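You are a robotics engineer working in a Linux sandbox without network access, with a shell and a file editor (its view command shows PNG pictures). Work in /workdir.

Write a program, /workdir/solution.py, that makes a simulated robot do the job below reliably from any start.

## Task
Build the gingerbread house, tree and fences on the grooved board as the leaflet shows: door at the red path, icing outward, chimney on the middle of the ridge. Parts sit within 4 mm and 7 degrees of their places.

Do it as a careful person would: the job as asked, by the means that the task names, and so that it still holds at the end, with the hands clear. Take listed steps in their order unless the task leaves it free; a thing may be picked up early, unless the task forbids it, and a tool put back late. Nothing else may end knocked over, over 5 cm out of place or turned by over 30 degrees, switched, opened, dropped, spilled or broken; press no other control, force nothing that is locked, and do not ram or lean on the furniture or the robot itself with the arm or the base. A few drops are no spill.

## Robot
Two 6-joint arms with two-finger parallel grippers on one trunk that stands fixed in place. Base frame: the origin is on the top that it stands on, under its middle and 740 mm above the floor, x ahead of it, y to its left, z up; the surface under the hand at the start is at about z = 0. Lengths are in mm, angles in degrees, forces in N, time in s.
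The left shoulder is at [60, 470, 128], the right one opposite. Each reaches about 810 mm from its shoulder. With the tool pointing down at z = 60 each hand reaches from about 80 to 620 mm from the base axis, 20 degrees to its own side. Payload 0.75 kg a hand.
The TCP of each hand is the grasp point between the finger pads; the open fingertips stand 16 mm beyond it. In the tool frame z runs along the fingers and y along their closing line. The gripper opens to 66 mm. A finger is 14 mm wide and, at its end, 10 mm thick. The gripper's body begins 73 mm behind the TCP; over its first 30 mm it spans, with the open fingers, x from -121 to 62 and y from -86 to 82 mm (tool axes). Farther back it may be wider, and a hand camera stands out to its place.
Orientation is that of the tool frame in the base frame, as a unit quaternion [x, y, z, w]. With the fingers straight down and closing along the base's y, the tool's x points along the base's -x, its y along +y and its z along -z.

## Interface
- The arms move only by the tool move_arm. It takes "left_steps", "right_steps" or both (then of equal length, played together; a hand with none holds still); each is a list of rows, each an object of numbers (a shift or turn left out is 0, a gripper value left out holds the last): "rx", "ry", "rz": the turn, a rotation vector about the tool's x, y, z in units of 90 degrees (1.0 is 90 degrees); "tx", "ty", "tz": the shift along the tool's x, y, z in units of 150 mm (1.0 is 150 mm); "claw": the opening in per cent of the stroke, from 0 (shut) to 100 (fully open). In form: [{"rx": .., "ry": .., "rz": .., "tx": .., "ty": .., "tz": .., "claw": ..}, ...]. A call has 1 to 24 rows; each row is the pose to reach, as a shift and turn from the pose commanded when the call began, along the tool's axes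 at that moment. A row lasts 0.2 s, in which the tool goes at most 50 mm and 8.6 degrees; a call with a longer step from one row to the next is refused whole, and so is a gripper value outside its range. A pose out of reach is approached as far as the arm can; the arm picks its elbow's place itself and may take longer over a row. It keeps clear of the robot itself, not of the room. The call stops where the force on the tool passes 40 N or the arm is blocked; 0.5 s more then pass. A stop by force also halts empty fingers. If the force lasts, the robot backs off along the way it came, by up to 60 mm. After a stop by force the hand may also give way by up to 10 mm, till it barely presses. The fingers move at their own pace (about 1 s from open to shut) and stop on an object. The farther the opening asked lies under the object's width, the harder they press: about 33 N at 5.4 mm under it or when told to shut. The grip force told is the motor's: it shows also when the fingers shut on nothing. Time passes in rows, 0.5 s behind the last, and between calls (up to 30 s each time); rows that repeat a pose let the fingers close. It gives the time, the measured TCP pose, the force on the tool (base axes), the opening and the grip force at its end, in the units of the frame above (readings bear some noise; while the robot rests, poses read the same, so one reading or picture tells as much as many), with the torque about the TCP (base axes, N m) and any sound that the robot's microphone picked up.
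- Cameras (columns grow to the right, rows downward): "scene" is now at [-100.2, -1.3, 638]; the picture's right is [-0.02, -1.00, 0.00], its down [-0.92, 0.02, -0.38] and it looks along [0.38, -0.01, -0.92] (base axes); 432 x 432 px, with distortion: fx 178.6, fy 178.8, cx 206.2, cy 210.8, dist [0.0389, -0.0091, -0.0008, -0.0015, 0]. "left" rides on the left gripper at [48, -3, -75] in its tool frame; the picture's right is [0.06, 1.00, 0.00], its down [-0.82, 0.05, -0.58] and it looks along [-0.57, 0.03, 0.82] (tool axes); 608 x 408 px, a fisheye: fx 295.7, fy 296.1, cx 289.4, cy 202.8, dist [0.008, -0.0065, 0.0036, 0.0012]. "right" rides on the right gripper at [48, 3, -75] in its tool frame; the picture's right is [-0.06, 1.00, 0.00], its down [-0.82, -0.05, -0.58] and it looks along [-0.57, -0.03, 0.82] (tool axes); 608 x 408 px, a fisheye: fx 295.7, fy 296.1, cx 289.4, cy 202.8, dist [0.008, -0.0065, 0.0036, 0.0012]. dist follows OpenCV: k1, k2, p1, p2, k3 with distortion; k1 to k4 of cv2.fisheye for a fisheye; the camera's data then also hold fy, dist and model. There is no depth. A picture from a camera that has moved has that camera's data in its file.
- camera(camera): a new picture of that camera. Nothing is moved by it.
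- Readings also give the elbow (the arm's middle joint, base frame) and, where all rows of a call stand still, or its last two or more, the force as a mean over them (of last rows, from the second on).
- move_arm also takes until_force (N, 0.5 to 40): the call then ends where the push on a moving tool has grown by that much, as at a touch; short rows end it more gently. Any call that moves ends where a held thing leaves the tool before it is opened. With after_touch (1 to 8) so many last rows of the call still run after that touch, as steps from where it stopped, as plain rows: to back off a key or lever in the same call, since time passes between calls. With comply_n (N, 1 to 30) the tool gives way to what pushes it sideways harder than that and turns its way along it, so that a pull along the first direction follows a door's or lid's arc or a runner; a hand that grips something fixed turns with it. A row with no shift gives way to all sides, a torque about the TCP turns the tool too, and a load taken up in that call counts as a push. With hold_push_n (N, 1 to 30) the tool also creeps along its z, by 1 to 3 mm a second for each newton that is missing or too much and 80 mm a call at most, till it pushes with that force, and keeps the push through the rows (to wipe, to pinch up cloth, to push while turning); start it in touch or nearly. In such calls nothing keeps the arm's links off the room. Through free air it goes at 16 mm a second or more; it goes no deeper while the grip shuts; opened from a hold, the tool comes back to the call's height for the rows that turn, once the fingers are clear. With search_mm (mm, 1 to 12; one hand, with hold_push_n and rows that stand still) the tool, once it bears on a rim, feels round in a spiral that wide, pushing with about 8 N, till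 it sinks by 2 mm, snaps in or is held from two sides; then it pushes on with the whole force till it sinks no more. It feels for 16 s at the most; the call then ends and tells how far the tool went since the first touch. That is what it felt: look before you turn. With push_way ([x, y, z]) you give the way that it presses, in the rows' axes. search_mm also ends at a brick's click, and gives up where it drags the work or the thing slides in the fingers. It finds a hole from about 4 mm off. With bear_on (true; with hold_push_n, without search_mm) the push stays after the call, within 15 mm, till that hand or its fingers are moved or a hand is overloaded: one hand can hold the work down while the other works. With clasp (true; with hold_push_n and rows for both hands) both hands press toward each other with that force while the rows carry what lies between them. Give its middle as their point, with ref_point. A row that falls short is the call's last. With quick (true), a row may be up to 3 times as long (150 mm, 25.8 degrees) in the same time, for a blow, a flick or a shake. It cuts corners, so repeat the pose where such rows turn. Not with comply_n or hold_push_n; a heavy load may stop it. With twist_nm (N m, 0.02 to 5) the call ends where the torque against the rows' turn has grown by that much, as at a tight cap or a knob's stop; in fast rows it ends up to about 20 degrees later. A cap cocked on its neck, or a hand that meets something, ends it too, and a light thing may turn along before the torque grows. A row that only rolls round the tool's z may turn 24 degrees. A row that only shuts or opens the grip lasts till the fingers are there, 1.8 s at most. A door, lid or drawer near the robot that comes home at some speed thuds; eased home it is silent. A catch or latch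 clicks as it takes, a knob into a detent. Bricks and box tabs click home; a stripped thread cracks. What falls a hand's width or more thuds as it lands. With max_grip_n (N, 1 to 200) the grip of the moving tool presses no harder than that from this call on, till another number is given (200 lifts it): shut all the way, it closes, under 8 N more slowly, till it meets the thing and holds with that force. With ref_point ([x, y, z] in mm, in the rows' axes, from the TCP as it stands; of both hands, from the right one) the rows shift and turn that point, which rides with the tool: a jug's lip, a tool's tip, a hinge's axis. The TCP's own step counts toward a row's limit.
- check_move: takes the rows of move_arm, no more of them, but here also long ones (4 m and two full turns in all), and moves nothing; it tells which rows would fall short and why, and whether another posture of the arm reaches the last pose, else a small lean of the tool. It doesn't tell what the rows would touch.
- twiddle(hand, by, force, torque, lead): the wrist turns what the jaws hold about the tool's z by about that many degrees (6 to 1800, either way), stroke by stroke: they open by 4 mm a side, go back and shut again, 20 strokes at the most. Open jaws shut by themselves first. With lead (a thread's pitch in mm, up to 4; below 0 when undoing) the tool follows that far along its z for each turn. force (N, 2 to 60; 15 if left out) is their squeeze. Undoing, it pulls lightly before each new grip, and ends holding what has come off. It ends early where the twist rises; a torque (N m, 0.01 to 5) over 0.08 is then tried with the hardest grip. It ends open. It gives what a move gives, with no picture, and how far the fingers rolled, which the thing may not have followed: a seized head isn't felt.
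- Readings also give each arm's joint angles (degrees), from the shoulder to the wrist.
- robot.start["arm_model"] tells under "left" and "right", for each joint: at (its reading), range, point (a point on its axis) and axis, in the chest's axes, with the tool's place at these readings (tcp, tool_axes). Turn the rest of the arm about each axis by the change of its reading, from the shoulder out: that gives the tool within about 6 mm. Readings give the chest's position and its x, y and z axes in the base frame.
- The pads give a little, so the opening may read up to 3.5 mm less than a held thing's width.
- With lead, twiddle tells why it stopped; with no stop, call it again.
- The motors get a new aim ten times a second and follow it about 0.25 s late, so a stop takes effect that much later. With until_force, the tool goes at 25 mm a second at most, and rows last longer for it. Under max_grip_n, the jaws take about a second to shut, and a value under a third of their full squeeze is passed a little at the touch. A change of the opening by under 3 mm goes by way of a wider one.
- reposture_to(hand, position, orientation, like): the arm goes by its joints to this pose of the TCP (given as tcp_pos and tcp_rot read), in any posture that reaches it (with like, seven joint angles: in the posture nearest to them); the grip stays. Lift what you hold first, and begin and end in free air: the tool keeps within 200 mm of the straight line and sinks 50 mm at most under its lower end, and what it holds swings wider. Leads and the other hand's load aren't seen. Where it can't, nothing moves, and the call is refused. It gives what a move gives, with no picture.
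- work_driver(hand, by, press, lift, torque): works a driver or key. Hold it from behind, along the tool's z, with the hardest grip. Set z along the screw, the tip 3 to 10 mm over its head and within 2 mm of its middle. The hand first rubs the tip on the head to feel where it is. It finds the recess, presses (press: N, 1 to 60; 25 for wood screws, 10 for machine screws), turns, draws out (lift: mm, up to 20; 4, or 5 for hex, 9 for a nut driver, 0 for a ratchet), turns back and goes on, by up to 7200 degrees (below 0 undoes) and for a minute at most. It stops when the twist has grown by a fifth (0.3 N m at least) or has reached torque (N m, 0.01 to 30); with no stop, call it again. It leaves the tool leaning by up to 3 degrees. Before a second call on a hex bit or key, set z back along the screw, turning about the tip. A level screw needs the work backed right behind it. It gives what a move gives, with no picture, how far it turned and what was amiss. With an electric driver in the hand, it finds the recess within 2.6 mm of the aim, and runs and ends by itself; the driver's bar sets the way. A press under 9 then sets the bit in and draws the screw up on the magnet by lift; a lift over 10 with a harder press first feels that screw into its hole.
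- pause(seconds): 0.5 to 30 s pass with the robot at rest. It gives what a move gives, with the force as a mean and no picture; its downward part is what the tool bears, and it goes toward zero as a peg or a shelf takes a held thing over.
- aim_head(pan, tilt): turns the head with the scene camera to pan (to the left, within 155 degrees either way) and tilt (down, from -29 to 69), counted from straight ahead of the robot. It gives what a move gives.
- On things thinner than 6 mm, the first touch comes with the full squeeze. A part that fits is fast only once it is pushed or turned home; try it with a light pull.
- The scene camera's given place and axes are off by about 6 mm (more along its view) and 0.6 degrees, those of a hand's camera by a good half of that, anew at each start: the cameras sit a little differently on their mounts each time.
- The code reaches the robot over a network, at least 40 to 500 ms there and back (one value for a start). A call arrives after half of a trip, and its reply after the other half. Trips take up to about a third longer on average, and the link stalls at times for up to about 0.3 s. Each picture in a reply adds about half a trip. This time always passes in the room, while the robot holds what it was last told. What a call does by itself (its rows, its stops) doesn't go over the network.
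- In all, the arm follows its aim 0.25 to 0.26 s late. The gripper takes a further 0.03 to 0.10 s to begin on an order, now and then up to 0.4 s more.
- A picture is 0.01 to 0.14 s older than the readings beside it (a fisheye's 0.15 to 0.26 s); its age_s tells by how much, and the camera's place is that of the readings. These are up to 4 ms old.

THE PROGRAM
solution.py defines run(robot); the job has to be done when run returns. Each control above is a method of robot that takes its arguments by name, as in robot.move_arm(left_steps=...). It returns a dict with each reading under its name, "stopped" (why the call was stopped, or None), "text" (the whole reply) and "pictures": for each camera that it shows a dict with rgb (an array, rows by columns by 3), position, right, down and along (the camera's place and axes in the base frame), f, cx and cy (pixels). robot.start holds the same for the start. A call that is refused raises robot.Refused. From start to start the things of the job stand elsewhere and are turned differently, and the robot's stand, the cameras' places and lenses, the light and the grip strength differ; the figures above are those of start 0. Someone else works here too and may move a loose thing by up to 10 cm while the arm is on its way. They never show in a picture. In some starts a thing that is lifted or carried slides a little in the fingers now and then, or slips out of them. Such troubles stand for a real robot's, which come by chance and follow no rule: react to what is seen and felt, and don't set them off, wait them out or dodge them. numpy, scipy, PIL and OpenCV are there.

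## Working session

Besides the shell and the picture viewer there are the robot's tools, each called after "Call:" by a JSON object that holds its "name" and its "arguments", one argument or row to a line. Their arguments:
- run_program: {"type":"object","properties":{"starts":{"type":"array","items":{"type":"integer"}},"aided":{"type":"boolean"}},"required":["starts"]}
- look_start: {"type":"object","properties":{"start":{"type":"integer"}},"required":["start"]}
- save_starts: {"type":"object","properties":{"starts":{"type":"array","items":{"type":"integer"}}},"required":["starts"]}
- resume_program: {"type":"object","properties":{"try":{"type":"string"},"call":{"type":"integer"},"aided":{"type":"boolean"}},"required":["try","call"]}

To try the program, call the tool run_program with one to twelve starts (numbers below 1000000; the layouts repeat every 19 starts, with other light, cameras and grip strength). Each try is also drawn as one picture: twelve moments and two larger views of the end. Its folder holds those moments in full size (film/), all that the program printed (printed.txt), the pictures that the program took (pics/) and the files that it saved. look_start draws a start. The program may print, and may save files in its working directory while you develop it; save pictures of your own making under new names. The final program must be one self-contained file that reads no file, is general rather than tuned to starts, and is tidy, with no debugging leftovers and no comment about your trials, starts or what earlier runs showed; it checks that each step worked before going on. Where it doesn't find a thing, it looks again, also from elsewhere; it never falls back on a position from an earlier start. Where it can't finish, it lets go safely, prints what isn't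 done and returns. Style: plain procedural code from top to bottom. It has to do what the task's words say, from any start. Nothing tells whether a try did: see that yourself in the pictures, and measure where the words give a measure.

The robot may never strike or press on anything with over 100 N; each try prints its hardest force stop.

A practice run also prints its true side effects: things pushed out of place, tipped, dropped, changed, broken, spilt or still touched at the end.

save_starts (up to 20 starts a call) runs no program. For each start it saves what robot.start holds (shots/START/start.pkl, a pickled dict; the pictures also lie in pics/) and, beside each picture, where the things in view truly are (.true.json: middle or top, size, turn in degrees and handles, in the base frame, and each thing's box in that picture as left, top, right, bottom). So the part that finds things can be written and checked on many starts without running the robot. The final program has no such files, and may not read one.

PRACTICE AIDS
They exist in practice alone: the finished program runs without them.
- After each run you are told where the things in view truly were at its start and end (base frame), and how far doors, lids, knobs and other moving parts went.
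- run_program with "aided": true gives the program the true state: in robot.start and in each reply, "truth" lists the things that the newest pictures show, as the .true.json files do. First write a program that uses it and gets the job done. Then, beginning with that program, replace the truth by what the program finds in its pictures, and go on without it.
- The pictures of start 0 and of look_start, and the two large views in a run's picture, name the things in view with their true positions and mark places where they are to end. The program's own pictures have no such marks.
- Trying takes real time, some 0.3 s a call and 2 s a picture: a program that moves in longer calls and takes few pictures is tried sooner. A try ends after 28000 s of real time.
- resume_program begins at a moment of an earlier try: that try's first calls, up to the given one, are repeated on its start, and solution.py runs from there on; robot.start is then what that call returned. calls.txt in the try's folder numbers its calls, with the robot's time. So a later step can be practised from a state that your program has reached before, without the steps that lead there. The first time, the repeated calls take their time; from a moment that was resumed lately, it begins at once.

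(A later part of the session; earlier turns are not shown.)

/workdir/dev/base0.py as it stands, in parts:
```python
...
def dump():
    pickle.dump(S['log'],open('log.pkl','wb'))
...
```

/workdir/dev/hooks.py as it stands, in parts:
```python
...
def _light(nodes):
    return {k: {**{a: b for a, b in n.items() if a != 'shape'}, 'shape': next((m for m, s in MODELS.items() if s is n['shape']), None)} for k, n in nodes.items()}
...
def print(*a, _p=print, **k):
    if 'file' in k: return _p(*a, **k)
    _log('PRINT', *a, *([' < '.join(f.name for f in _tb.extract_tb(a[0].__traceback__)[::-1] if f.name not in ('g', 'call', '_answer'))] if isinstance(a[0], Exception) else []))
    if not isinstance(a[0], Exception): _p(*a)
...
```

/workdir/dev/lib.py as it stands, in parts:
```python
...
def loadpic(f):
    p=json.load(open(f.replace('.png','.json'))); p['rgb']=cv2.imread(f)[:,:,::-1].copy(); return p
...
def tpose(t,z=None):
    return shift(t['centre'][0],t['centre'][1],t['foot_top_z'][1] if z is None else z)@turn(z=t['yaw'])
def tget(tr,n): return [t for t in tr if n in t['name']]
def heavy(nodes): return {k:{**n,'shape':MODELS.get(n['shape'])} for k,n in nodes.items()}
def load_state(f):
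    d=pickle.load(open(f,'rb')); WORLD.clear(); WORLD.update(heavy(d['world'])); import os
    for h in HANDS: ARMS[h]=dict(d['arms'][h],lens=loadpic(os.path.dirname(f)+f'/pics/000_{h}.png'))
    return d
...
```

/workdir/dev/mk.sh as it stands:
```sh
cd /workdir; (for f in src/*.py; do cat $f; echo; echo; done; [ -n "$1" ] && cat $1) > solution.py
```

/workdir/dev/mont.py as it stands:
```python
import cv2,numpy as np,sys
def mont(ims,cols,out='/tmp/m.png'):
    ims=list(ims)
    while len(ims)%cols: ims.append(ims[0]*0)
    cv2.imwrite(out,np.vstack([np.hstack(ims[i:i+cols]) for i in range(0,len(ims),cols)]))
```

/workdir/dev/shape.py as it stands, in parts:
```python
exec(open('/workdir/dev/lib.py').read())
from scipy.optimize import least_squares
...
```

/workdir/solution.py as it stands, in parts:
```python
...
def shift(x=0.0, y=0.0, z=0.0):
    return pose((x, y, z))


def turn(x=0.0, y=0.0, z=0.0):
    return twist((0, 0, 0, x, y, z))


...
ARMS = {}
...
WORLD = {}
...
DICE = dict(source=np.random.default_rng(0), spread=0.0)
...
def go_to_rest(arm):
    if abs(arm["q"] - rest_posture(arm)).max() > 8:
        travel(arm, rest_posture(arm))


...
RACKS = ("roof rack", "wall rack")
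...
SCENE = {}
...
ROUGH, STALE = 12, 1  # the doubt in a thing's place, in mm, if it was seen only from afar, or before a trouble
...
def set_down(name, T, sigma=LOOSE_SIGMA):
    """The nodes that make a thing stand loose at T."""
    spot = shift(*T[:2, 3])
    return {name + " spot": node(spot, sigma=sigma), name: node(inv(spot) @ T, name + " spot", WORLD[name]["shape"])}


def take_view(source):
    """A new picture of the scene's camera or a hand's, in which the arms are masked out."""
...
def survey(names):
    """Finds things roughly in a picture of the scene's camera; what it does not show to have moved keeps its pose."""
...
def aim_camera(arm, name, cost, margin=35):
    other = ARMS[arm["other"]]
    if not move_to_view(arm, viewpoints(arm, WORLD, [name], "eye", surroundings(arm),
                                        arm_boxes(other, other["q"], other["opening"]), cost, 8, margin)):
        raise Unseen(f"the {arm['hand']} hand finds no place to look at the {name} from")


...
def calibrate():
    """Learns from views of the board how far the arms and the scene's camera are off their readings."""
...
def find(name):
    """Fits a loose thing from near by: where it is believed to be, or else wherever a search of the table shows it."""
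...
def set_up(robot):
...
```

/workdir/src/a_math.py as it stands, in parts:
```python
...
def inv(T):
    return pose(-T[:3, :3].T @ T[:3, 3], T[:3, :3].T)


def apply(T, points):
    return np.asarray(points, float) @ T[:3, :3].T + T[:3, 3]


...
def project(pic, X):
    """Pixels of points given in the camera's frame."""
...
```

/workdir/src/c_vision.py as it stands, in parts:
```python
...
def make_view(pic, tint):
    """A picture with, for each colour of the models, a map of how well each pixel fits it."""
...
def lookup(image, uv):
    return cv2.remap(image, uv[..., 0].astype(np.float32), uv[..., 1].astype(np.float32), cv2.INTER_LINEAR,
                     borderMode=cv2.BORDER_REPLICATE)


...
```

View /tmp/m.png

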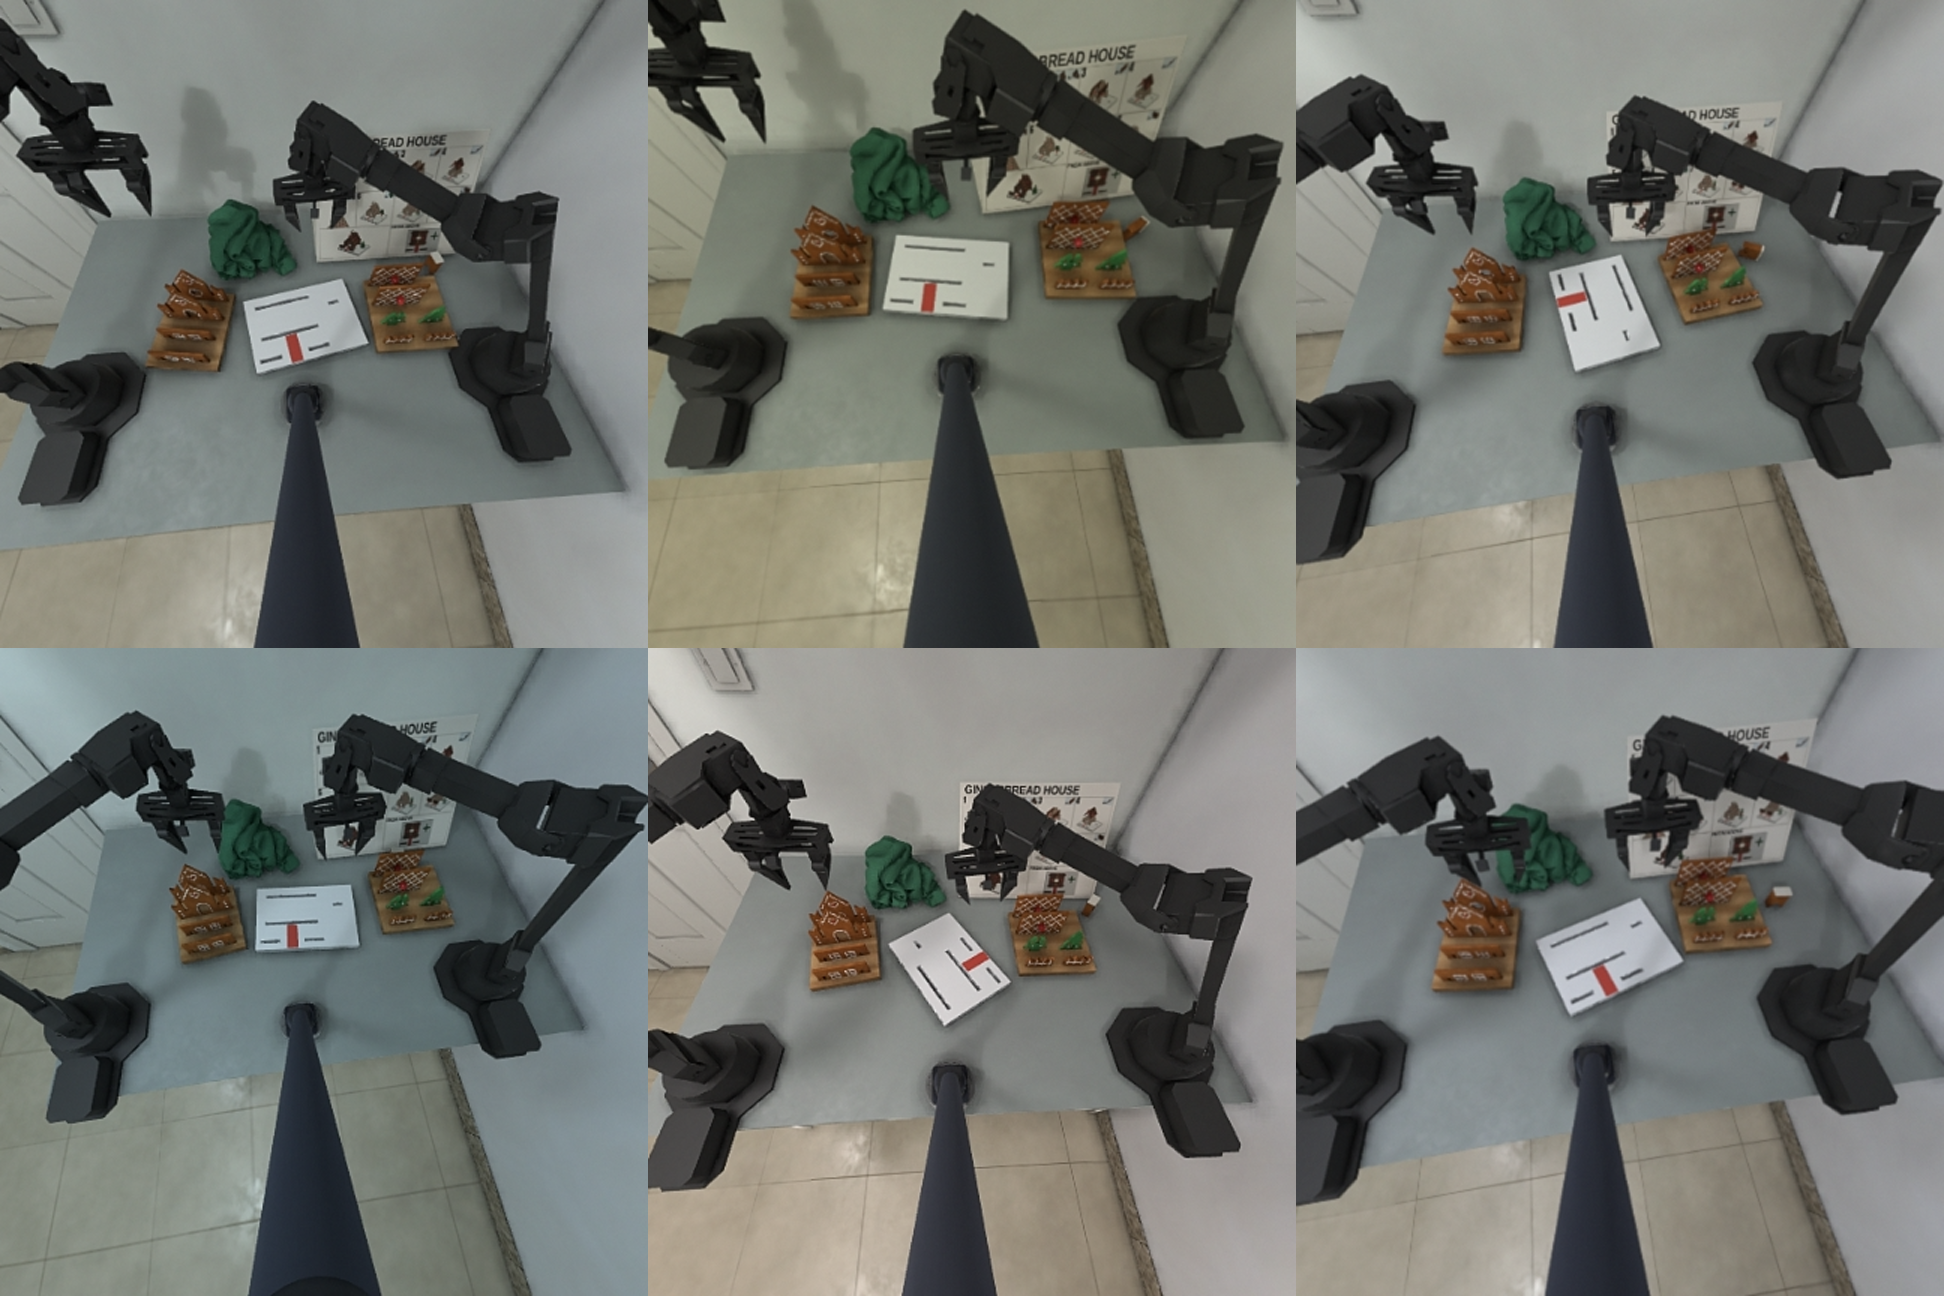

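```bash
cd /workdir; cat > dev/exp18.py <<'E'
def _dump(views, tag):
    (k, v), = views.items()
    _pickle.dump(dict(world=_light(WORLD), eye=k, pic={a: b for a, b in v['pic'].items() if a != 'rgb'}, png=cv2.imencode('.png', v['pic']['rgb'])[1],
        rng=cv2.imencode('.png', v['range'].astype('u2'))[1], tint=(ARMS.get(k.split()[0]) or SCENE)['tint'], truth=_S['truth'],
        arms={h: {k: v for k, v in x.items() if k not in ('robot', 'lens')} for h, x in ARMS.items()}), open('view_%s.pkl' % tag, 'wb'))
def _true(n): return [t for c, tr in _S['truths'] for t in tr if n in t['name']][-1]
def _job(robot):
    set_up(robot)
    _dump(take_view('scene'), 'scene0')
    survey(("board", "roof rack", "wall rack"))
    for n, k in (('leaflet', 'leaflet'), ('heap', 'shirt')):
        t = _true(k); WORLD.update(set_down(n, shift(*t['centre'][:2]) @ turn(z=t['yaw']))); WORLD[n + ' spot']['doubt'] = ROUGH
    find("board"); calibrate(); survey(RACKS)
    _dump(take_view('scene'), 'scene1')
    for rack in RACKS: find(rack)
    for arm in ARMS.values(): go_to_rest(arm)
    _dump(take_view('scene'), 'scene2')
    arm = ARMS['right']
    _dump(take_view('right'), 'rest')
    for i, (dist, height) in enumerate(((360, 78), (290, 60), (235, 78), (190, 46), (235, 34))):
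        try: c = _true('chimney')['centre'][:2]
        except IndexError: c = (450, -380)
        WORLD.update(set_down('chimney', shift(*c + DICE['source'].normal(0, 25 if i < 2 else 5, 2)))); WORLD['chimney spot']['doubt'] = ROUGH
        try: aim_camera(arm, 'chimney', lambda p, s, c: abs(s[:, 1] - height) / 3 + abs(s[:, 2] - dist) / 10 + abs(p - arm['q']).max(1) / 40)
        except Trouble: continue
        _dump(take_view('right'), 'ch%d' % i)
_run = _job
E
sh dev/mk.sh dev/hooks.py; cat dev/exp18.py >> solution.py; python3 -c "exec(open('solution.py').read())"
```

```text
(no output)
```

Call:
{"name": "run_program", "arguments": {
  "starts": [76,77,80,81,83,84,86,87,89,91,92,93],
  "aided": true
}}

```text
start 76: the program ran to its end; ended at 8 s after 6 calls; force stops 0; side effects: none; picture: runs/018_start76/film.png
truly, at the start (base frame, mm): grooved white board middle [268.0, -4.0, 10.0], turned -92.0 degrees; gingerbread gable with the door middle [286.0, 284.0, 76.0], turned -82.0 degrees; gingerbread gable with the window middle [342.0, 292.0, 76.0], turned -82.0 degrees; gingerbread side wall middle [175.0, 268.0, 34.0], turned -82.0 degrees; gingerbread roof panel middle [299.0, -256.0, 53.0], turned -90.0 degrees; gingerbread fence middle [198.0, -234.0, 31.0], turned -90.0 degrees; gingerbread side wall middle [231.0, 276.0, 34.0], turned -82.0 degrees; gingerbread roof panel middle [361.0, -257.0, 53.0], turned -90.0 degrees; gingerbread fence middle [197.0, -333.0, 31.0], turned -90.0 degrees; lower half of the tree middle [248.0, -234.0, 41.0], turned -90.0 degrees; upper half of the tree middle [247.0, -334.0, 53.0], turned -90.0 degrees; gingerbread chimney middle [356.0, -421.0, 12.0], turned -152.0 degrees; roof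 rack middle [282.0, -284.0, 9.0], turned -90.0 degrees; wall rack middle [258.0, 280.0, 9.0], turned -82.0 degrees; green staff t-shirt middle [507.0, 143.0, 44.0]; gingerbread house leaflet middle [548.0, -319.0, 133.0], turned -91.0 degrees
truly, at the end (base frame, mm): grooved white board middle [268.0, -4.0, 10.0], turned -92.0 degrees; gingerbread gable with the door middle [286.0, 284.0, 76.0], turned -82.0 degrees; gingerbread gable with the window middle [342.0, 292.0, 76.0], turned -82.0 degrees; gingerbread side wall middle [175.0, 268.0, 34.0], turned -82.0 degrees; gingerbread roof panel middle [299.0, -256.0, 53.0], turned -90.0 degrees; gingerbread fence middle [198.0, -234.0, 31.0], turned -90.0 degrees; gingerbread side wall middle [231.0, 276.0, 34.0], turned -82.0 degrees; gingerbread roof panel middle [361.0, -257.0, 53.0], turned -90.0 degrees; gingerbread fence middle [197.0, -333.0, 31.0], turned -90.0 degrees; lower half of the tree middle [248.0, -234.0, 41.0], turned -90.0 degrees; upper half of the tree middle [247.0, -334.0, 53.0], turned -90.0 degrees; gingerbread chimney middle [356.0, -421.0, 12.0], turned -152.0 degrees; wall rack middle [258.0, 280.0, 9.0], turned -82.0 degrees; roof rack middle [282.0, -284.0, 9.0], turned -90.0 degrees; gingerbread house leaflet middle [548.0, -319.0, 133.0], turned -91.0 degrees; green staff t-shirt middle [507.0, 143.0, 44.0]
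CRASH KeyError('yaw')

start 77: the program ran to its end; ended at 8 s after 6 calls; force stops 0; side effects: none; picture: runs/018_start77/film.png
truly, at the start (base frame, mm): grooved white board middle [282.0, -43.0, 10.0], turned -170.0 degrees; gingerbread gable with the door middle [334.0, 230.0, 76.0], turned -94.0 degrees; gingerbread gable with the window middle [390.0, 226.0, 76.0], turned -94.0 degrees; gingerbread side wall middle [223.0, 238.0, 34.0], turned -94.0 degrees; gingerbread roof panel middle [344.0, -299.0, 53.0], turned -84.0 degrees; gingerbread fence middle [241.0, -289.0, 31.0], turned -84.0 degrees; gingerbread side wall middle [279.0, 234.0, 34.0], turned -94.0 degrees; gingerbread roof panel middle [406.0, -293.0, 53.0], turned -84.0 degrees; gingerbread fence middle [252.0, -388.0, 31.0], turned -84.0 degrees; lower half of the tree middle [291.0, -283.0, 41.0], turned -84.0 degrees; upper half of the tree middle [302.0, -383.0, 53.0], turned -84.0 degrees; gingerbread chimney middle [405.0, -470.0, 19.0], turned 60.0 degrees; wall rack middle [306.0, 232.0, 9.0], turned -94.0 degrees; green staff t-shirt middle [557.0, 93.0, 44.0]; roof rack middle [330.0, -329.0, 9.0], turned -84.0 degrees; gingerbread house leaflet middle [591.0, -312.0, 133.0], turned -92.0 degrees
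truly, at the end (base frame, mm): grooved white board middle [282.0, -43.0, 10.0], turned -170.0 degrees; gingerbread gable with the door middle [334.0, 230.0, 76.0], turned -94.0 degrees; gingerbread gable with the window middle [390.0, 226.0, 76.0], turned -94.0 degrees; gingerbread side wall middle [223.0, 238.0, 34.0], turned -94.0 degrees; gingerbread roof panel middle [344.0, -299.0, 53.0], turned -84.0 degrees; gingerbread fence middle [241.0, -289.0, 31.0], turned -84.0 degrees; gingerbread side wall middle [279.0, 234.0, 34.0], turned -94.0 degrees; gingerbread roof panel middle [406.0, -293.0, 53.0], turned -84.0 degrees; gingerbread fence middle [252.0, -388.0, 31.0], turned -84.0 degrees; lower half of the tree middle [291.0, -283.0, 41.0], turned -84.0 degrees; upper half of the tree middle [302.0, -383.0, 53.0], turned -84.0 degrees; gingerbread chimney middle [405.0, -470.0, 19.0], turned 60.0 degrees; roof rack middle [330.0, -329.0, 9.0], turned -84.0 degrees; wall rack middle [306.0, 232.0, 9.0], turned -94.0 degrees; gingerbread house leaflet middle [591.0, -312.0, 133.0], turned -92.0 degrees
CRASH KeyError('yaw')

start 80: the program ran to its end; ended at 10 s after 6 calls; force stops 0; side effects: none; picture: runs/018_start80/film.png
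truly, at the start (base frame, mm): grooved white board middle [242.0, 6.0, 10.0], turned -98.0 degrees; gingerbread gable with the door middle [288.0, 278.0, 76.0], turned -90.0 degrees; gingerbread gable with the window middle [344.0, 277.0, 76.0], turned -90.0 degrees; gingerbread side wall middle [176.0, 278.0, 34.0], turned -90.0 degrees; gingerbread roof panel middle [291.0, -298.0, 53.0], turned -94.0 degrees; gingerbread fence middle [192.0, -269.0, 31.0], turned -94.0 degrees; gingerbread side wall middle [232.0, 278.0, 34.0], turned -90.0 degrees; gingerbread roof panel middle [353.0, -302.0, 53.0], turned -94.0 degrees; gingerbread fence middle [185.0, -369.0, 31.0], turned -94.0 degrees; lower half of the tree middle [242.0, -273.0, 41.0], turned -94.0 degrees; upper half of the tree middle [235.0, -372.0, 53.0], turned -94.0 degrees; gingerbread chimney middle [342.0, -460.0, 19.0], turned -59.0 degrees; green staff t-shirt middle [507.0, 143.0, 44.0]; wall rack middle [260.0, 278.0, 9.0], turned -90.0 degrees; gingerbread house leaflet middle [539.0, -293.0, 133.0], turned -85.0 degrees; roof rack middle [272.0, -325.0, 9.0], turned -94.0 degrees
truly, at the end (base frame, mm): grooved white board middle [242.0, 6.0, 10.0], turned -98.0 degrees; gingerbread gable with the door middle [288.0, 278.0, 76.0], turned -90.0 degrees; gingerbread gable with the window middle [344.0, 277.0, 76.0], turned -90.0 degrees; gingerbread side wall middle [176.0, 278.0, 34.0], turned -90.0 degrees; gingerbread roof panel middle [291.0, -298.0, 53.0], turned -94.0 degrees; gingerbread fence middle [192.0, -269.0, 31.0], turned -94.0 degrees; gingerbread side wall middle [232.0, 278.0, 34.0], turned -90.0 degrees; gingerbread roof panel middle [353.0, -302.0, 53.0], turned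 -94.0 degrees; gingerbread fence middle [185.0, -369.0, 31.0], turned -94.0 degrees; lower half of the tree middle [242.0, -273.0, 41.0], turned -94.0 degrees; upper half of the tree middle [235.0, -372.0, 53.0], turned -94.0 degrees; gingerbread chimney middle [342.0, -460.0, 19.0], turned -59.0 degrees; roof rack middle [272.0, -325.0, 9.0], turned -94.0 degrees; wall rack middle [260.0, 278.0, 9.0], turned -90.0 degrees; gingerbread house leaflet middle [539.0, -293.0, 133.0], turned -85.0 degrees; green staff t-shirt middle [507.0, 143.0, 44.0]
CRASH KeyError('yaw')

start 81: the program ran to its end; ended at 9 s after 6 calls; force stops 0; side effects: none; picture: runs/018_start81/film.png
truly, at the start (base frame, mm): grooved white board middle [296.0, -49.0, 10.0], turned -94.0 degrees; gingerbread gable with the door middle [343.0, 227.0, 76.0], turned -82.0 degrees; gingerbread gable with the window middle [398.0, 235.0, 76.0], turned -82.0 degrees; gingerbread side wall middle [232.0, 211.0, 34.0], turned -82.0 degrees; gingerbread roof panel middle [338.0, -331.0, 53.0], turned -90.0 degrees; gingerbread fence middle [237.0, -309.0, 31.0], turned -90.0 degrees; gingerbread side wall middle [287.0, 219.0, 34.0], turned -82.0 degrees; gingerbread roof panel middle [400.0, -332.0, 53.0], turned -90.0 degrees; gingerbread fence middle [237.0, -409.0, 31.0], turned -90.0 degrees; lower half of the tree middle [287.0, -309.0, 41.0], turned -90.0 degrees; upper half of the tree middle [287.0, -409.0, 53.0], turned -90.0 degrees; gingerbread chimney middle [465.0, -349.0, 27.0], turned 74.0 degrees; wall rack middle [315.0, 223.0, 9.0], turned -82.0 degrees; roof rack middle [321.0, -359.0, 9.0], turned -90.0 degrees; green staff t-shirt middle [557.0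, 93.0, 44.0]; gingerbread house leaflet middle [605.0, -325.0, 133.0], turned -90.0 degrees
truly, at the end (base frame, mm): grooved white board middle [296.0, -49.0, 10.0], turned -94.0 degrees; gingerbread gable with the door middle [343.0, 227.0, 76.0], turned -82.0 degrees; gingerbread gable with the window middle [398.0, 235.0, 76.0], turned -82.0 degrees; gingerbread side wall middle [232.0, 211.0, 34.0], turned -82.0 degrees; gingerbread roof panel middle [338.0, -331.0, 53.0], turned -90.0 degrees; gingerbread fence middle [237.0, -309.0, 31.0], turned -90.0 degrees; gingerbread side wall middle [287.0, 219.0, 34.0], turned -82.0 degrees; gingerbread roof panel middle [400.0, -332.0, 53.0], turned -90.0 degrees; gingerbread fence middle [237.0, -409.0, 31.0], turned -90.0 degrees; lower half of the tree middle [287.0, -309.0, 41.0], turned -90.0 degrees; upper half of the tree middle [287.0, -409.0, 53.0], turned -90.0 degrees; gingerbread chimney middle [465.0, -349.0, 27.0], turned 74.0 degrees; roof rack middle [321.0, -359.0, 9.0], turned -90.0 degrees; wall rack middle [315.0, 223.0, 9.0], turned -82.0 degrees; gingerbread house leaflet middle [605.0, -325.0, 133.0], turned -90.0 degrees
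CRASH KeyError('yaw')

start 83: the program ran to its end; ended at 8 s after 6 calls; force stops 0; side effects: none; picture: runs/018_start83/film.png
truly, at the start (base frame, mm): grooved white board middle [277.0, -52.0, 10.0], turned 91.0 degrees; gingerbread gable with the door middle [330.0, 265.0, 76.0], turned -79.0 degrees; gingerbread gable with the window middle [385.0, 276.0, 76.0], turned -79.0 degrees; gingerbread side wall middle [220.0, 243.0, 34.0], turned -79.0 degrees; gingerbread roof panel middle [349.0, -300.0, 53.0], turned -89.0 degrees; gingerbread fence middle [248.0, -279.0, 31.0], turned -89.0 degrees; gingerbread side wall middle [275.0, 254.0, 34.0], turned -79.0 degrees; gingerbread roof panel middle [411.0, -299.0, 53.0], turned -89.0 degrees; gingerbread fence middle [249.0, -379.0, 31.0], turned -89.0 degrees; lower half of the tree middle [298.0, -278.0, 41.0], turned -89.0 degrees; upper half of the tree middle [299.0, -378.0, 53.0], turned -89.0 degrees; gingerbread chimney middle [388.0, -463.0, 27.0], turned -21.0 degrees; wall rack middle [303.0, 259.0, 9.0], turned -79.0 degrees; roof rack middle [333.0, -328.0, 9.0], turned -89.0 degrees; green staff t-shirt middle [557.0, 93.0, 44.0]; gingerbread house leaflet middle [581.0, -294.0, 133.0], turned -86.0 degrees
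truly, at the end (base frame, mm): grooved white board middle [277.0, -52.0, 10.0], turned 91.0 degrees; gingerbread gable with the door middle [330.0, 265.0, 76.0], turned -79.0 degrees; gingerbread gable with the window middle [385.0, 276.0, 76.0], turned -79.0 degrees; gingerbread side wall middle [220.0, 243.0, 34.0], turned -79.0 degrees; gingerbread roof panel middle [349.0, -300.0, 53.0], turned -89.0 degrees; gingerbread fence middle [248.0, -279.0, 31.0], turned -89.0 degrees; gingerbread side wall middle [275.0, 254.0, 34.0], turned -79.0 degrees; gingerbread roof panel middle [411.0, -299.0, 53.0], turned -89.0 degrees; gingerbread fence middle [249.0, -379.0, 31.0], turned -89.0 degrees; lower half of the tree middle [298.0, -278.0, 41.0], turned -89.0 degrees; upper half of the tree middle [299.0, -378.0, 53.0], turned -89.0 degrees; gingerbread chimney middle [388.0, -463.0, 27.0], turned -21.0 degrees; roof rack middle [333.0, -328.0, 9.0], turned -89.0 degrees; wall rack middle [303.0, 259.0, 9.0], turned -79.0 degrees; gingerbread house leaflet middle [581.0, -294.0, 133.0], turned -86.0 degrees
CRASH KeyError('yaw')

start 84: the program ran to its end; ended at 9 s after 6 calls; force stops 0; side effects: none; picture: runs/018_start84/film.png
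truly, at the start (base frame, mm): grooved white board middle [224.0, 16.0, 10.0], turned -14.0 degrees; gingerbread gable with the door middle [294.0, 256.0, 76.0], turned -86.0 degrees; gingerbread gable with the window middle [350.0, 260.0, 76.0], turned -86.0 degrees; gingerbread side wall middle [182.0, 249.0, 34.0], turned -86.0 degrees; gingerbread roof panel middle [288.0, -247.0, 53.0], turned -88.0 degrees; gingerbread fence middle [186.0, -228.0, 31.0], turned -88.0 degrees; gingerbread side wall middle [238.0, 253.0, 34.0], turned -86.0 degrees; gingerbread roof panel middle [350.0, -246.0, 53.0], turned -88.0 degrees; gingerbread fence middle [189.0, -328.0, 31.0], turned -88.0 degrees; lower half of the tree middle [236.0, -227.0, 41.0], turned -88.0 degrees; upper half of the tree middle [239.0, -327.0, 53.0], turned -88.0 degrees; gingerbread chimney middle [316.0, -425.0, 12.0], turned 25.0 degrees; wall rack middle [266.0, 255.0, 9.0], turned -86.0 degrees; green staff t-shirt middle [507.0, 143.0, 44.0]; roof rack middle [271.0, -276.0, 9.0], turned -88.0 degrees; gingerbread house leaflet middle [522.0, -272.0, 133.0], turned -83.0 degrees
truly, at the end (base frame, mm): grooved white board middle [224.0, 16.0, 10.0], turned -14.0 degrees; gingerbread gable with the door middle [294.0, 256.0, 76.0], turned -86.0 degrees; gingerbread gable with the window middle [350.0, 260.0, 76.0], turned -86.0 degrees; gingerbread side wall middle [182.0, 249.0, 34.0], turned -86.0 degrees; gingerbread roof panel middle [288.0, -247.0, 53.0], turned -88.0 degrees; gingerbread fence middle [186.0, -228.0, 31.0], turned -88.0 degrees; gingerbread side wall middle [238.0, 253.0, 34.0], turned -86.0 degrees; gingerbread roof panel middle [350.0, -246.0, 53.0], turned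 -88.0 degrees; gingerbread fence middle [189.0, -328.0, 31.0], turned -88.0 degrees; lower half of the tree middle [236.0, -227.0, 41.0], turned -88.0 degrees; upper half of the tree middle [239.0, -327.0, 53.0], turned -88.0 degrees; gingerbread chimney middle [316.0, -425.0, 12.0], turned 25.0 degrees; roof rack middle [271.0, -276.0, 9.0], turned -88.0 degrees; wall rack middle [266.0, 255.0, 9.0], turned -86.0 degrees; gingerbread house leaflet middle [522.0, -272.0, 133.0], turned -83.0 degrees; green staff t-shirt middle [507.0, 143.0, 44.0]
CRASH KeyError('yaw')

start 86: the program ran to its end; ended at 9 s after 6 calls; force stops 0; side effects: none; picture: runs/018_start86/film.png
truly, at the start (base frame, mm): grooved white board middle [235.0, -15.0, 10.0], turned 17.0 degrees; gingerbread gable with the door middle [285.0, 293.0, 76.0], turned -71.0 degrees; gingerbread gable with the window middle [338.0, 311.0, 76.0], turned -71.0 degrees; gingerbread side wall middle [179.0, 257.0, 34.0], turned -71.0 degrees; gingerbread roof panel middle [296.0, -267.0, 53.0], turned -91.0 degrees; gingerbread fence middle [196.0, -243.0, 31.0], turned -91.0 degrees; gingerbread side wall middle [232.0, 275.0, 34.0], turned -71.0 degrees; gingerbread roof panel middle [358.0, -268.0, 53.0], turned -91.0 degrees; gingerbread fence middle [194.0, -343.0, 31.0], turned -91.0 degrees; lower half of the tree middle [246.0, -244.0, 41.0], turned -91.0 degrees; upper half of the tree middle [244.0, -344.0, 53.0], turned -91.0 degrees; gingerbread chimney middle [363.0, -438.0, 12.0], turned 24.0 degrees; wall rack middle [258.0, 284.0, 9.0], turned -71.0 degrees; green staff t-shirt middle [507.0, 143.0, 44.0]; roof rack middle [279.0, -295.0, 9.0], turned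 -91.0 degrees; gingerbread house leaflet middle [528.0, -270.0, 133.0], turned -94.0 degrees
truly, at the end (base frame, mm): grooved white board middle [235.0, -15.0, 10.0], turned 17.0 degrees; gingerbread gable with the door middle [285.0, 293.0, 76.0], turned -71.0 degrees; gingerbread gable with the window middle [338.0, 311.0, 76.0], turned -71.0 degrees; gingerbread side wall middle [179.0, 257.0, 34.0], turned -71.0 degrees; gingerbread roof panel middle [296.0, -267.0, 53.0], turned -91.0 degrees; gingerbread fence middle [196.0, -243.0, 31.0], turned -91.0 degrees; gingerbread side wall middle [232.0, 275.0, 34.0], turned -71.0 degrees; gingerbread roof panel middle [358.0, -268.0, 53.0], turned -91.0 degrees; gingerbread fence middle [194.0, -343.0, 31.0], turned -91.0 degrees; lower half of the tree middle [246.0, -244.0, 41.0], turned -91.0 degrees; upper half of the tree middle [244.0, -344.0, 53.0], turned -91.0 degrees; gingerbread chimney middle [363.0, -438.0, 12.0], turned 24.0 degrees; roof rack middle [279.0, -295.0, 9.0], turned -91.0 degrees; wall rack middle [258.0, 284.0, 9.0], turned -71.0 degrees; gingerbread house leaflet middle [528.0, -270.0, 133.0], turned -94.0 degrees; green staff t-shirt middle [507.0, 143.0, 44.0]
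CRASH KeyError('yaw')

start 87: the program ran to its end; ended at 9 s after 6 calls; force stops 0; side effects: none; picture: runs/018_start87/film.png
truly, at the start (base frame, mm): grooved white board middle [207.0, 8.0, 10.0], turned 84.0 degrees; gingerbread gable with the door middle [294.0, 263.0, 76.0], turned -90.0 degrees; gingerbread gable with the window middle [350.0, 262.0, 76.0], turned -90.0 degrees; gingerbread side wall middle [182.0, 263.0, 34.0], turned -90.0 degrees; gingerbread roof panel middle [287.0, -262.0, 53.0], turned -90.0 degrees; gingerbread fence middle [186.0, -240.0, 31.0], turned -90.0 degrees; gingerbread side wall middle [238.0, 263.0, 34.0], turned -90.0 degrees; gingerbread roof panel middle [349.0, -262.0, 53.0], turned -90.0 degrees; gingerbread fence middle [186.0, -340.0, 31.0], turned -90.0 degrees; lower half of the tree middle [236.0, -240.0, 41.0], turned -90.0 degrees; upper half of the tree middle [236.0, -340.0, 53.0], turned -90.0 degrees; gingerbread chimney middle [406.0, -375.0, 27.0], turned 25.0 degrees; green staff t-shirt middle [507.0, 143.0, 44.0]; wall rack middle [266.0, 263.0, 9.0], turned -90.0 degrees; gingerbread house leaflet middle [544.0, -262.0, 133.0], turned -89.0 degrees; roof rack middle [270.0, -290.0, 9.0], turned -90.0 degrees
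truly, at the end (base frame, mm): grooved white board middle [207.0, 8.0, 10.0], turned 84.0 degrees; gingerbread gable with the door middle [294.0, 263.0, 76.0], turned -90.0 degrees; gingerbread gable with the window middle [350.0, 262.0, 76.0], turned -90.0 degrees; gingerbread side wall middle [182.0, 263.0, 34.0], turned -90.0 degrees; gingerbread roof panel middle [287.0, -262.0, 53.0], turned -90.0 degrees; gingerbread fence middle [186.0, -240.0, 31.0], turned -90.0 degrees; gingerbread side wall middle [238.0, 263.0, 34.0], turned -90.0 degrees; gingerbread roof panel middle [349.0, -262.0, 53.0], turned -90.0 degrees; gingerbread fence middle [186.0, -340.0, 31.0], turned -90.0 degrees; lower half of the tree middle [236.0, -240.0, 41.0], turned -90.0 degrees; upper half of the tree middle [236.0, -340.0, 53.0], turned -90.0 degrees; gingerbread chimney middle [406.0, -375.0, 27.0], turned 25.0 degrees; roof rack middle [270.0, -290.0, 9.0], turned -90.0 degrees; wall rack middle [266.0, 263.0, 9.0], turned -90.0 degrees; gingerbread house leaflet middle [544.0, -262.0, 133.0], turned -89.0 degrees; green staff t-shirt middle [507.0, 143.0, 44.0]
CRASH KeyError('yaw')

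start 89: the program ran to its end; ended at 9 s after 6 calls; force stops 0; side effects: none; picture: runs/018_start89/film.png
truly, at the start (base frame, mm): grooved white board middle [253.0, -26.0, 10.0], turned -18.0 degrees; gingerbread gable with the door middle [345.0, 251.0, 76.0], turned -80.0 degrees; gingerbread gable with the window middle [400.0, 261.0, 76.0], turned -80.0 degrees; gingerbread side wall middle [234.0, 230.0, 34.0], turned -80.0 degrees; gingerbread roof panel middle [343.0, -278.0, 53.0], turned -93.0 degrees; gingerbread fence middle [244.0, -251.0, 31.0], turned -93.0 degrees; gingerbread side wall middle [290.0, 241.0, 34.0], turned -80.0 degrees; gingerbread roof panel middle [405.0, -282.0, 53.0], turned -93.0 degrees; gingerbread fence middle [238.0, -350.0, 31.0], turned -93.0 degrees; lower half of the tree middle [294.0, -254.0, 41.0], turned -93.0 degrees; upper half of the tree middle [288.0, -353.0, 53.0], turned -93.0 degrees; gingerbread chimney middle [458.0, -438.0, 19.0], turned 138.0 degrees; wall rack middle [317.0, 246.0, 9.0], turned -80.0 degrees; green staff t-shirt middle [557.0, 143.0, 44.0]; roof rack middle [325.0, -305.0, 9.0], turned -93.0 degrees; gingerbread house leaflet middle [585.0, -275.0, 133.0], turned -87.0 degrees
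truly, at the end (base frame, mm): grooved white board middle [253.0, -26.0, 10.0], turned -18.0 degrees; gingerbread gable with the door middle [345.0, 251.0, 76.0], turned -80.0 degrees; gingerbread gable with the window middle [400.0, 261.0, 76.0], turned -80.0 degrees; gingerbread side wall middle [234.0, 230.0, 34.0], turned -80.0 degrees; gingerbread roof panel middle [343.0, -278.0, 53.0], turned -93.0 degrees; gingerbread fence middle [244.0, -251.0, 31.0], turned -93.0 degrees; gingerbread side wall middle [290.0, 241.0, 34.0], turned -80.0 degrees; gingerbread roof panel middle [405.0, -282.0, 53.0], turned -93.0 degrees; gingerbread fence middle [238.0, -350.0, 31.0], turned -93.0 degrees; lower half of the tree middle [294.0, -254.0, 41.0], turned -93.0 degrees; upper half of the tree middle [288.0, -353.0, 53.0], turned -93.0 degrees; gingerbread chimney middle [458.0, -438.0, 19.0], turned 138.0 degrees; roof rack middle [325.0, -305.0, 9.0], turned -93.0 degrees; wall rack middle [317.0, 246.0, 9.0], turned -80.0 degrees; gingerbread house leaflet middle [585.0, -275.0, 133.0], turned -87.0 degrees
CRASH KeyError('yaw')

start 91: the program ran to its end; ended at 10 s after 6 calls; force stops 0; side effects: none; picture: runs/018_start91/film.png
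truly, at the start (base frame, mm): grooved white board middle [271.0, -13.0, 10.0], turned -84.0 degrees; gingerbread gable with the door middle [290.0, 269.0, 76.0], turned -86.0 degrees; gingerbread gable with the window middle [345.0, 273.0, 76.0], turned -86.0 degrees; gingerbread side wall middle [178.0, 261.0, 34.0], turned -86.0 degrees; gingerbread roof panel middle [289.0, -270.0, 53.0], turned -91.0 degrees; gingerbread fence middle [188.0, -247.0, 31.0], turned -91.0 degrees; gingerbread side wall middle [234.0, 265.0, 34.0], turned -86.0 degrees; gingerbread roof panel middle [351.0, -271.0, 53.0], turned -91.0 degrees; gingerbread fence middle [187.0, -347.0, 31.0], turned -91.0 degrees; lower half of the tree middle [238.0, -248.0, 41.0], turned -91.0 degrees; upper half of the tree middle [237.0, -348.0, 53.0], turned -91.0 degrees; gingerbread chimney middle [418.0, -375.0, 27.0], turned -85.0 degrees; green staff t-shirt middle [507.0, 143.0, 44.0]; wall rack middle [262.0, 267.0, 9.0], turned -86.0 degrees; roof rack middle [271.0, -298.0, 9.0], turned -91.0 degrees; gingerbread house leaflet middle [549.0, -293.0, 133.0], turned -91.0 degrees
truly, at the end (base frame, mm): grooved white board middle [271.0, -13.0, 10.0], turned -84.0 degrees; gingerbread gable with the door middle [290.0, 269.0, 76.0], turned -86.0 degrees; gingerbread gable with the window middle [345.0, 273.0, 76.0], turned -86.0 degrees; gingerbread side wall middle [178.0, 261.0, 34.0], turned -86.0 degrees; gingerbread roof panel middle [289.0, -270.0, 53.0], turned -91.0 degrees; gingerbread fence middle [188.0, -247.0, 31.0], turned -91.0 degrees; gingerbread side wall middle [234.0, 265.0, 34.0], turned -86.0 degrees; gingerbread roof panel middle [351.0, -271.0, 53.0],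 turned -91.0 degrees; gingerbread fence middle [187.0, -347.0, 31.0], turned -91.0 degrees; lower half of the tree middle [238.0, -248.0, 41.0], turned -91.0 degrees; upper half of the tree middle [237.0, -348.0, 53.0], turned -91.0 degrees; gingerbread chimney middle [418.0, -375.0, 27.0], turned -85.0 degrees; roof rack middle [271.0, -298.0, 9.0], turned -91.0 degrees; wall rack middle [262.0, 267.0, 9.0], turned -86.0 degrees; gingerbread house leaflet middle [549.0, -293.0, 133.0], turned -91.0 degrees; green staff t-shirt middle [507.0, 143.0, 44.0]
CRASH KeyError('yaw')

start 92: the program ran to its end; ended at 10 s after 6 calls; force stops 0; side effects: none; picture: runs/018_start92/film.png
truly, at the start (base frame, mm): grooved white board middle [297.0, -57.0, 10.0], turned -64.0 degrees; gingerbread gable with the door middle [337.0, 220.0, 76.0], turned -92.0 degrees; gingerbread gable with the window middle [393.0, 218.0, 76.0], turned -92.0 degrees; gingerbread side wall middle [225.0, 225.0, 34.0], turned -92.0 degrees; gingerbread roof panel middle [337.0, -312.0, 53.0], turned -90.0 degrees; gingerbread fence middle [236.0, -290.0, 31.0], turned -90.0 degrees; gingerbread side wall middle [281.0, 222.0, 34.0], turned -92.0 degrees; gingerbread roof panel middle [399.0, -312.0, 53.0], turned -90.0 degrees; gingerbread fence middle [236.0, -390.0, 31.0], turned -90.0 degrees; lower half of the tree middle [286.0, -290.0, 41.0], turned -90.0 degrees; upper half of the tree middle [286.0, -390.0, 53.0], turned -90.0 degrees; gingerbread chimney middle [483.0, -355.0, 27.0], turned -95.0 degrees; wall rack middle [309.0, 221.0, 9.0], turned -92.0 degrees; roof rack middle [320.0, -340.0, 9.0], turned -90.0 degrees; green staff t-shirt middle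 [557.0, 93.0, 44.0]; gingerbread house leaflet middle [605.0, -325.0, 133.0], turned -90.0 degrees
truly, at the end (base frame, mm): grooved white board middle [297.0, -57.0, 10.0], turned -64.0 degrees; gingerbread gable with the door middle [337.0, 220.0, 76.0], turned -92.0 degrees; gingerbread gable with the window middle [393.0, 218.0, 76.0], turned -92.0 degrees; gingerbread side wall middle [225.0, 225.0, 34.0], turned -92.0 degrees; gingerbread roof panel middle [337.0, -312.0, 53.0], turned -90.0 degrees; gingerbread fence middle [236.0, -290.0, 31.0], turned -90.0 degrees; gingerbread side wall middle [281.0, 222.0, 34.0], turned -92.0 degrees; gingerbread roof panel middle [399.0, -312.0, 53.0], turned -90.0 degrees; gingerbread fence middle [236.0, -390.0, 31.0], turned -90.0 degrees; lower half of the tree middle [286.0, -290.0, 41.0], turned -90.0 degrees; upper half of the tree middle [286.0, -390.0, 53.0], turned -90.0 degrees; gingerbread chimney middle [483.0, -355.0, 27.0], turned -95.0 degrees; roof rack middle [320.0, -340.0, 9.0], turned -90.0 degrees; wall rack middle [309.0, 221.0, 9.0], turned -92.0 degrees; gingerbread house leaflet middle [605.0, -325.0, 133.0], turned -90.0 degrees
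CRASH KeyError('yaw')

start 93: the program ran to its end; ended at 9 s after 6 calls; force stops 0; side effects: none; picture: runs/018_start93/film.png
truly, at the start (base frame, mm): grooved white board middle [207.0, -13.0, 10.0], turned -79.0 degrees; gingerbread gable with the door middle [240.0, 263.0, 76.0], turned -98.0 degrees; gingerbread gable with the window middle [295.0, 256.0, 76.0], turned -98.0 degrees; gingerbread side wall middle [129.0, 279.0, 34.0], turned -98.0 degrees; gingerbread roof panel middle [237.0, -262.0, 53.0], turned -90.0 degrees; gingerbread fence middle [136.0, -240.0, 31.0], turned -90.0 degrees; gingerbread side wall middle [184.0, 271.0, 34.0], turned -98.0 degrees; gingerbread roof panel middle [299.0, -262.0, 53.0], turned -90.0 degrees; gingerbread fence middle [136.0, -340.0, 31.0], turned -90.0 degrees; lower half of the tree middle [186.0, -240.0, 41.0], turned -90.0 degrees; upper half of the tree middle [186.0, -340.0, 53.0], turned -90.0 degrees; gingerbread chimney middle [363.0, -395.0, 27.0], turned -168.0 degrees; wall rack middle [212.0, 267.0, 9.0], turned -98.0 degrees; green staff t-shirt middle [457.0, 143.0, 44.0]; gingerbread house leaflet middle [505.0, -275.0, 133.0], turned -90.0 degrees; roof rack middle [220.0, -290.0, 9.0], turned -90.0 degrees
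truly, at the end (base frame, mm): grooved white board middle [207.0, -13.0, 10.0], turned -79.0 degrees; gingerbread gable with the door middle [240.0, 263.0, 76.0], turned -98.0 degrees; gingerbread gable with the window middle [295.0, 256.0, 76.0], turned -98.0 degrees; gingerbread side wall middle [129.0, 279.0, 34.0], turned -98.0 degrees; gingerbread roof panel middle [237.0, -262.0, 53.0], turned -90.0 degrees; gingerbread fence middle [136.0, -240.0, 31.0], turned -90.0 degrees; gingerbread side wall middle [184.0, 271.0, 34.0], turned -98.0 degrees; gingerbread roof panel middle [299.0, -262.0, 53.0], turned -90.0 degrees; gingerbread fence middle [136.0, -340.0, 31.0], turned -90.0 degrees; lower half of the tree middle [186.0, -240.0, 41.0], turned -90.0 degrees; upper half of the tree middle [186.0, -340.0, 53.0], turned -90.0 degrees; gingerbread chimney middle [363.0, -395.0, 27.0], turned -168.0 degrees; roof rack middle [220.0, -290.0, 9.0], turned -90.0 degrees; wall rack middle [212.0, 267.0, 9.0], turned -98.0 degrees; gingerbread house leaflet middle [505.0, -275.0, 133.0], turned -90.0 degrees; green staff t-shirt middle [457.0, 143.0, 44.0]
CRASH KeyError('yaw')
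```

```bash
cd /workdir
sed -i "s/turn(z=t\['yaw'\])/turn(z=t.get('yaw', 0))/" dev/exp18.py
cat >> dev/lib.py <<'E'
def load_view(f):
    d=pickle.load(open(f,'rb')); p=dict(d['pic'],rgb=cv2.imdecode(d['png'],-1)); v=make_view(p,d['tint']); v['range']=cv2.imdecode(d['rng'],-1).astype('f4')
    WORLD.clear(); WORLD.update(heavy(d['world'])); return {d['eye']:v},d
E
python3 - <<'E'
import re
s=open('/workdir/dev/lib.py').read()
s=s.replace("lens=loadpic(os.path.dirname(f)+f'/pics/000_{h}.png')","lens=loadpic(f'/workdir/shots/0/pics/000_{h}.png')")
open('/workdir/dev/lib.py','w').write(s)
E
rm -f /tmp/m.png; python3 - <<'E'
exec(open('/workdir/dev/lib.py').read())
ims=[];acc=[]
for f in sorted(glob.glob('runs/018*/view_scene0.pkl')):
    vs,d=load_view(f); v=vs['scene eye']; t=tget(d['truth'],'leaflet')[0]
    T=tpose(t,0)@shift(y=-97)@turn(x=63.2)
    X,Y=np.meshgrid(np.arange(-230,230,1.),np.arange(320,-20,-1.))
    uv=project(v['pic'],apply(inv(WORLD['scene eye']['T'])@T,np.stack([X,Y,0*X],-1)))
    im=lookup(v['rgb'],uv)[:,:,::-1]; ims.append(im.astype('u1')); acc.append(im)
print(t)
mont(ims[:11]+[np.median(acc,0).astype('u1')],4)
E
```

```text
{'name': 'gingerbread house leaflet', 'centre': [505.0, -275.0, 133.0], 'size': [420.0, 193.0, 265.0], 'yaw': -90.0, 'tilt': 0, 'foot_top_z': [0.0, 265.0]}
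```

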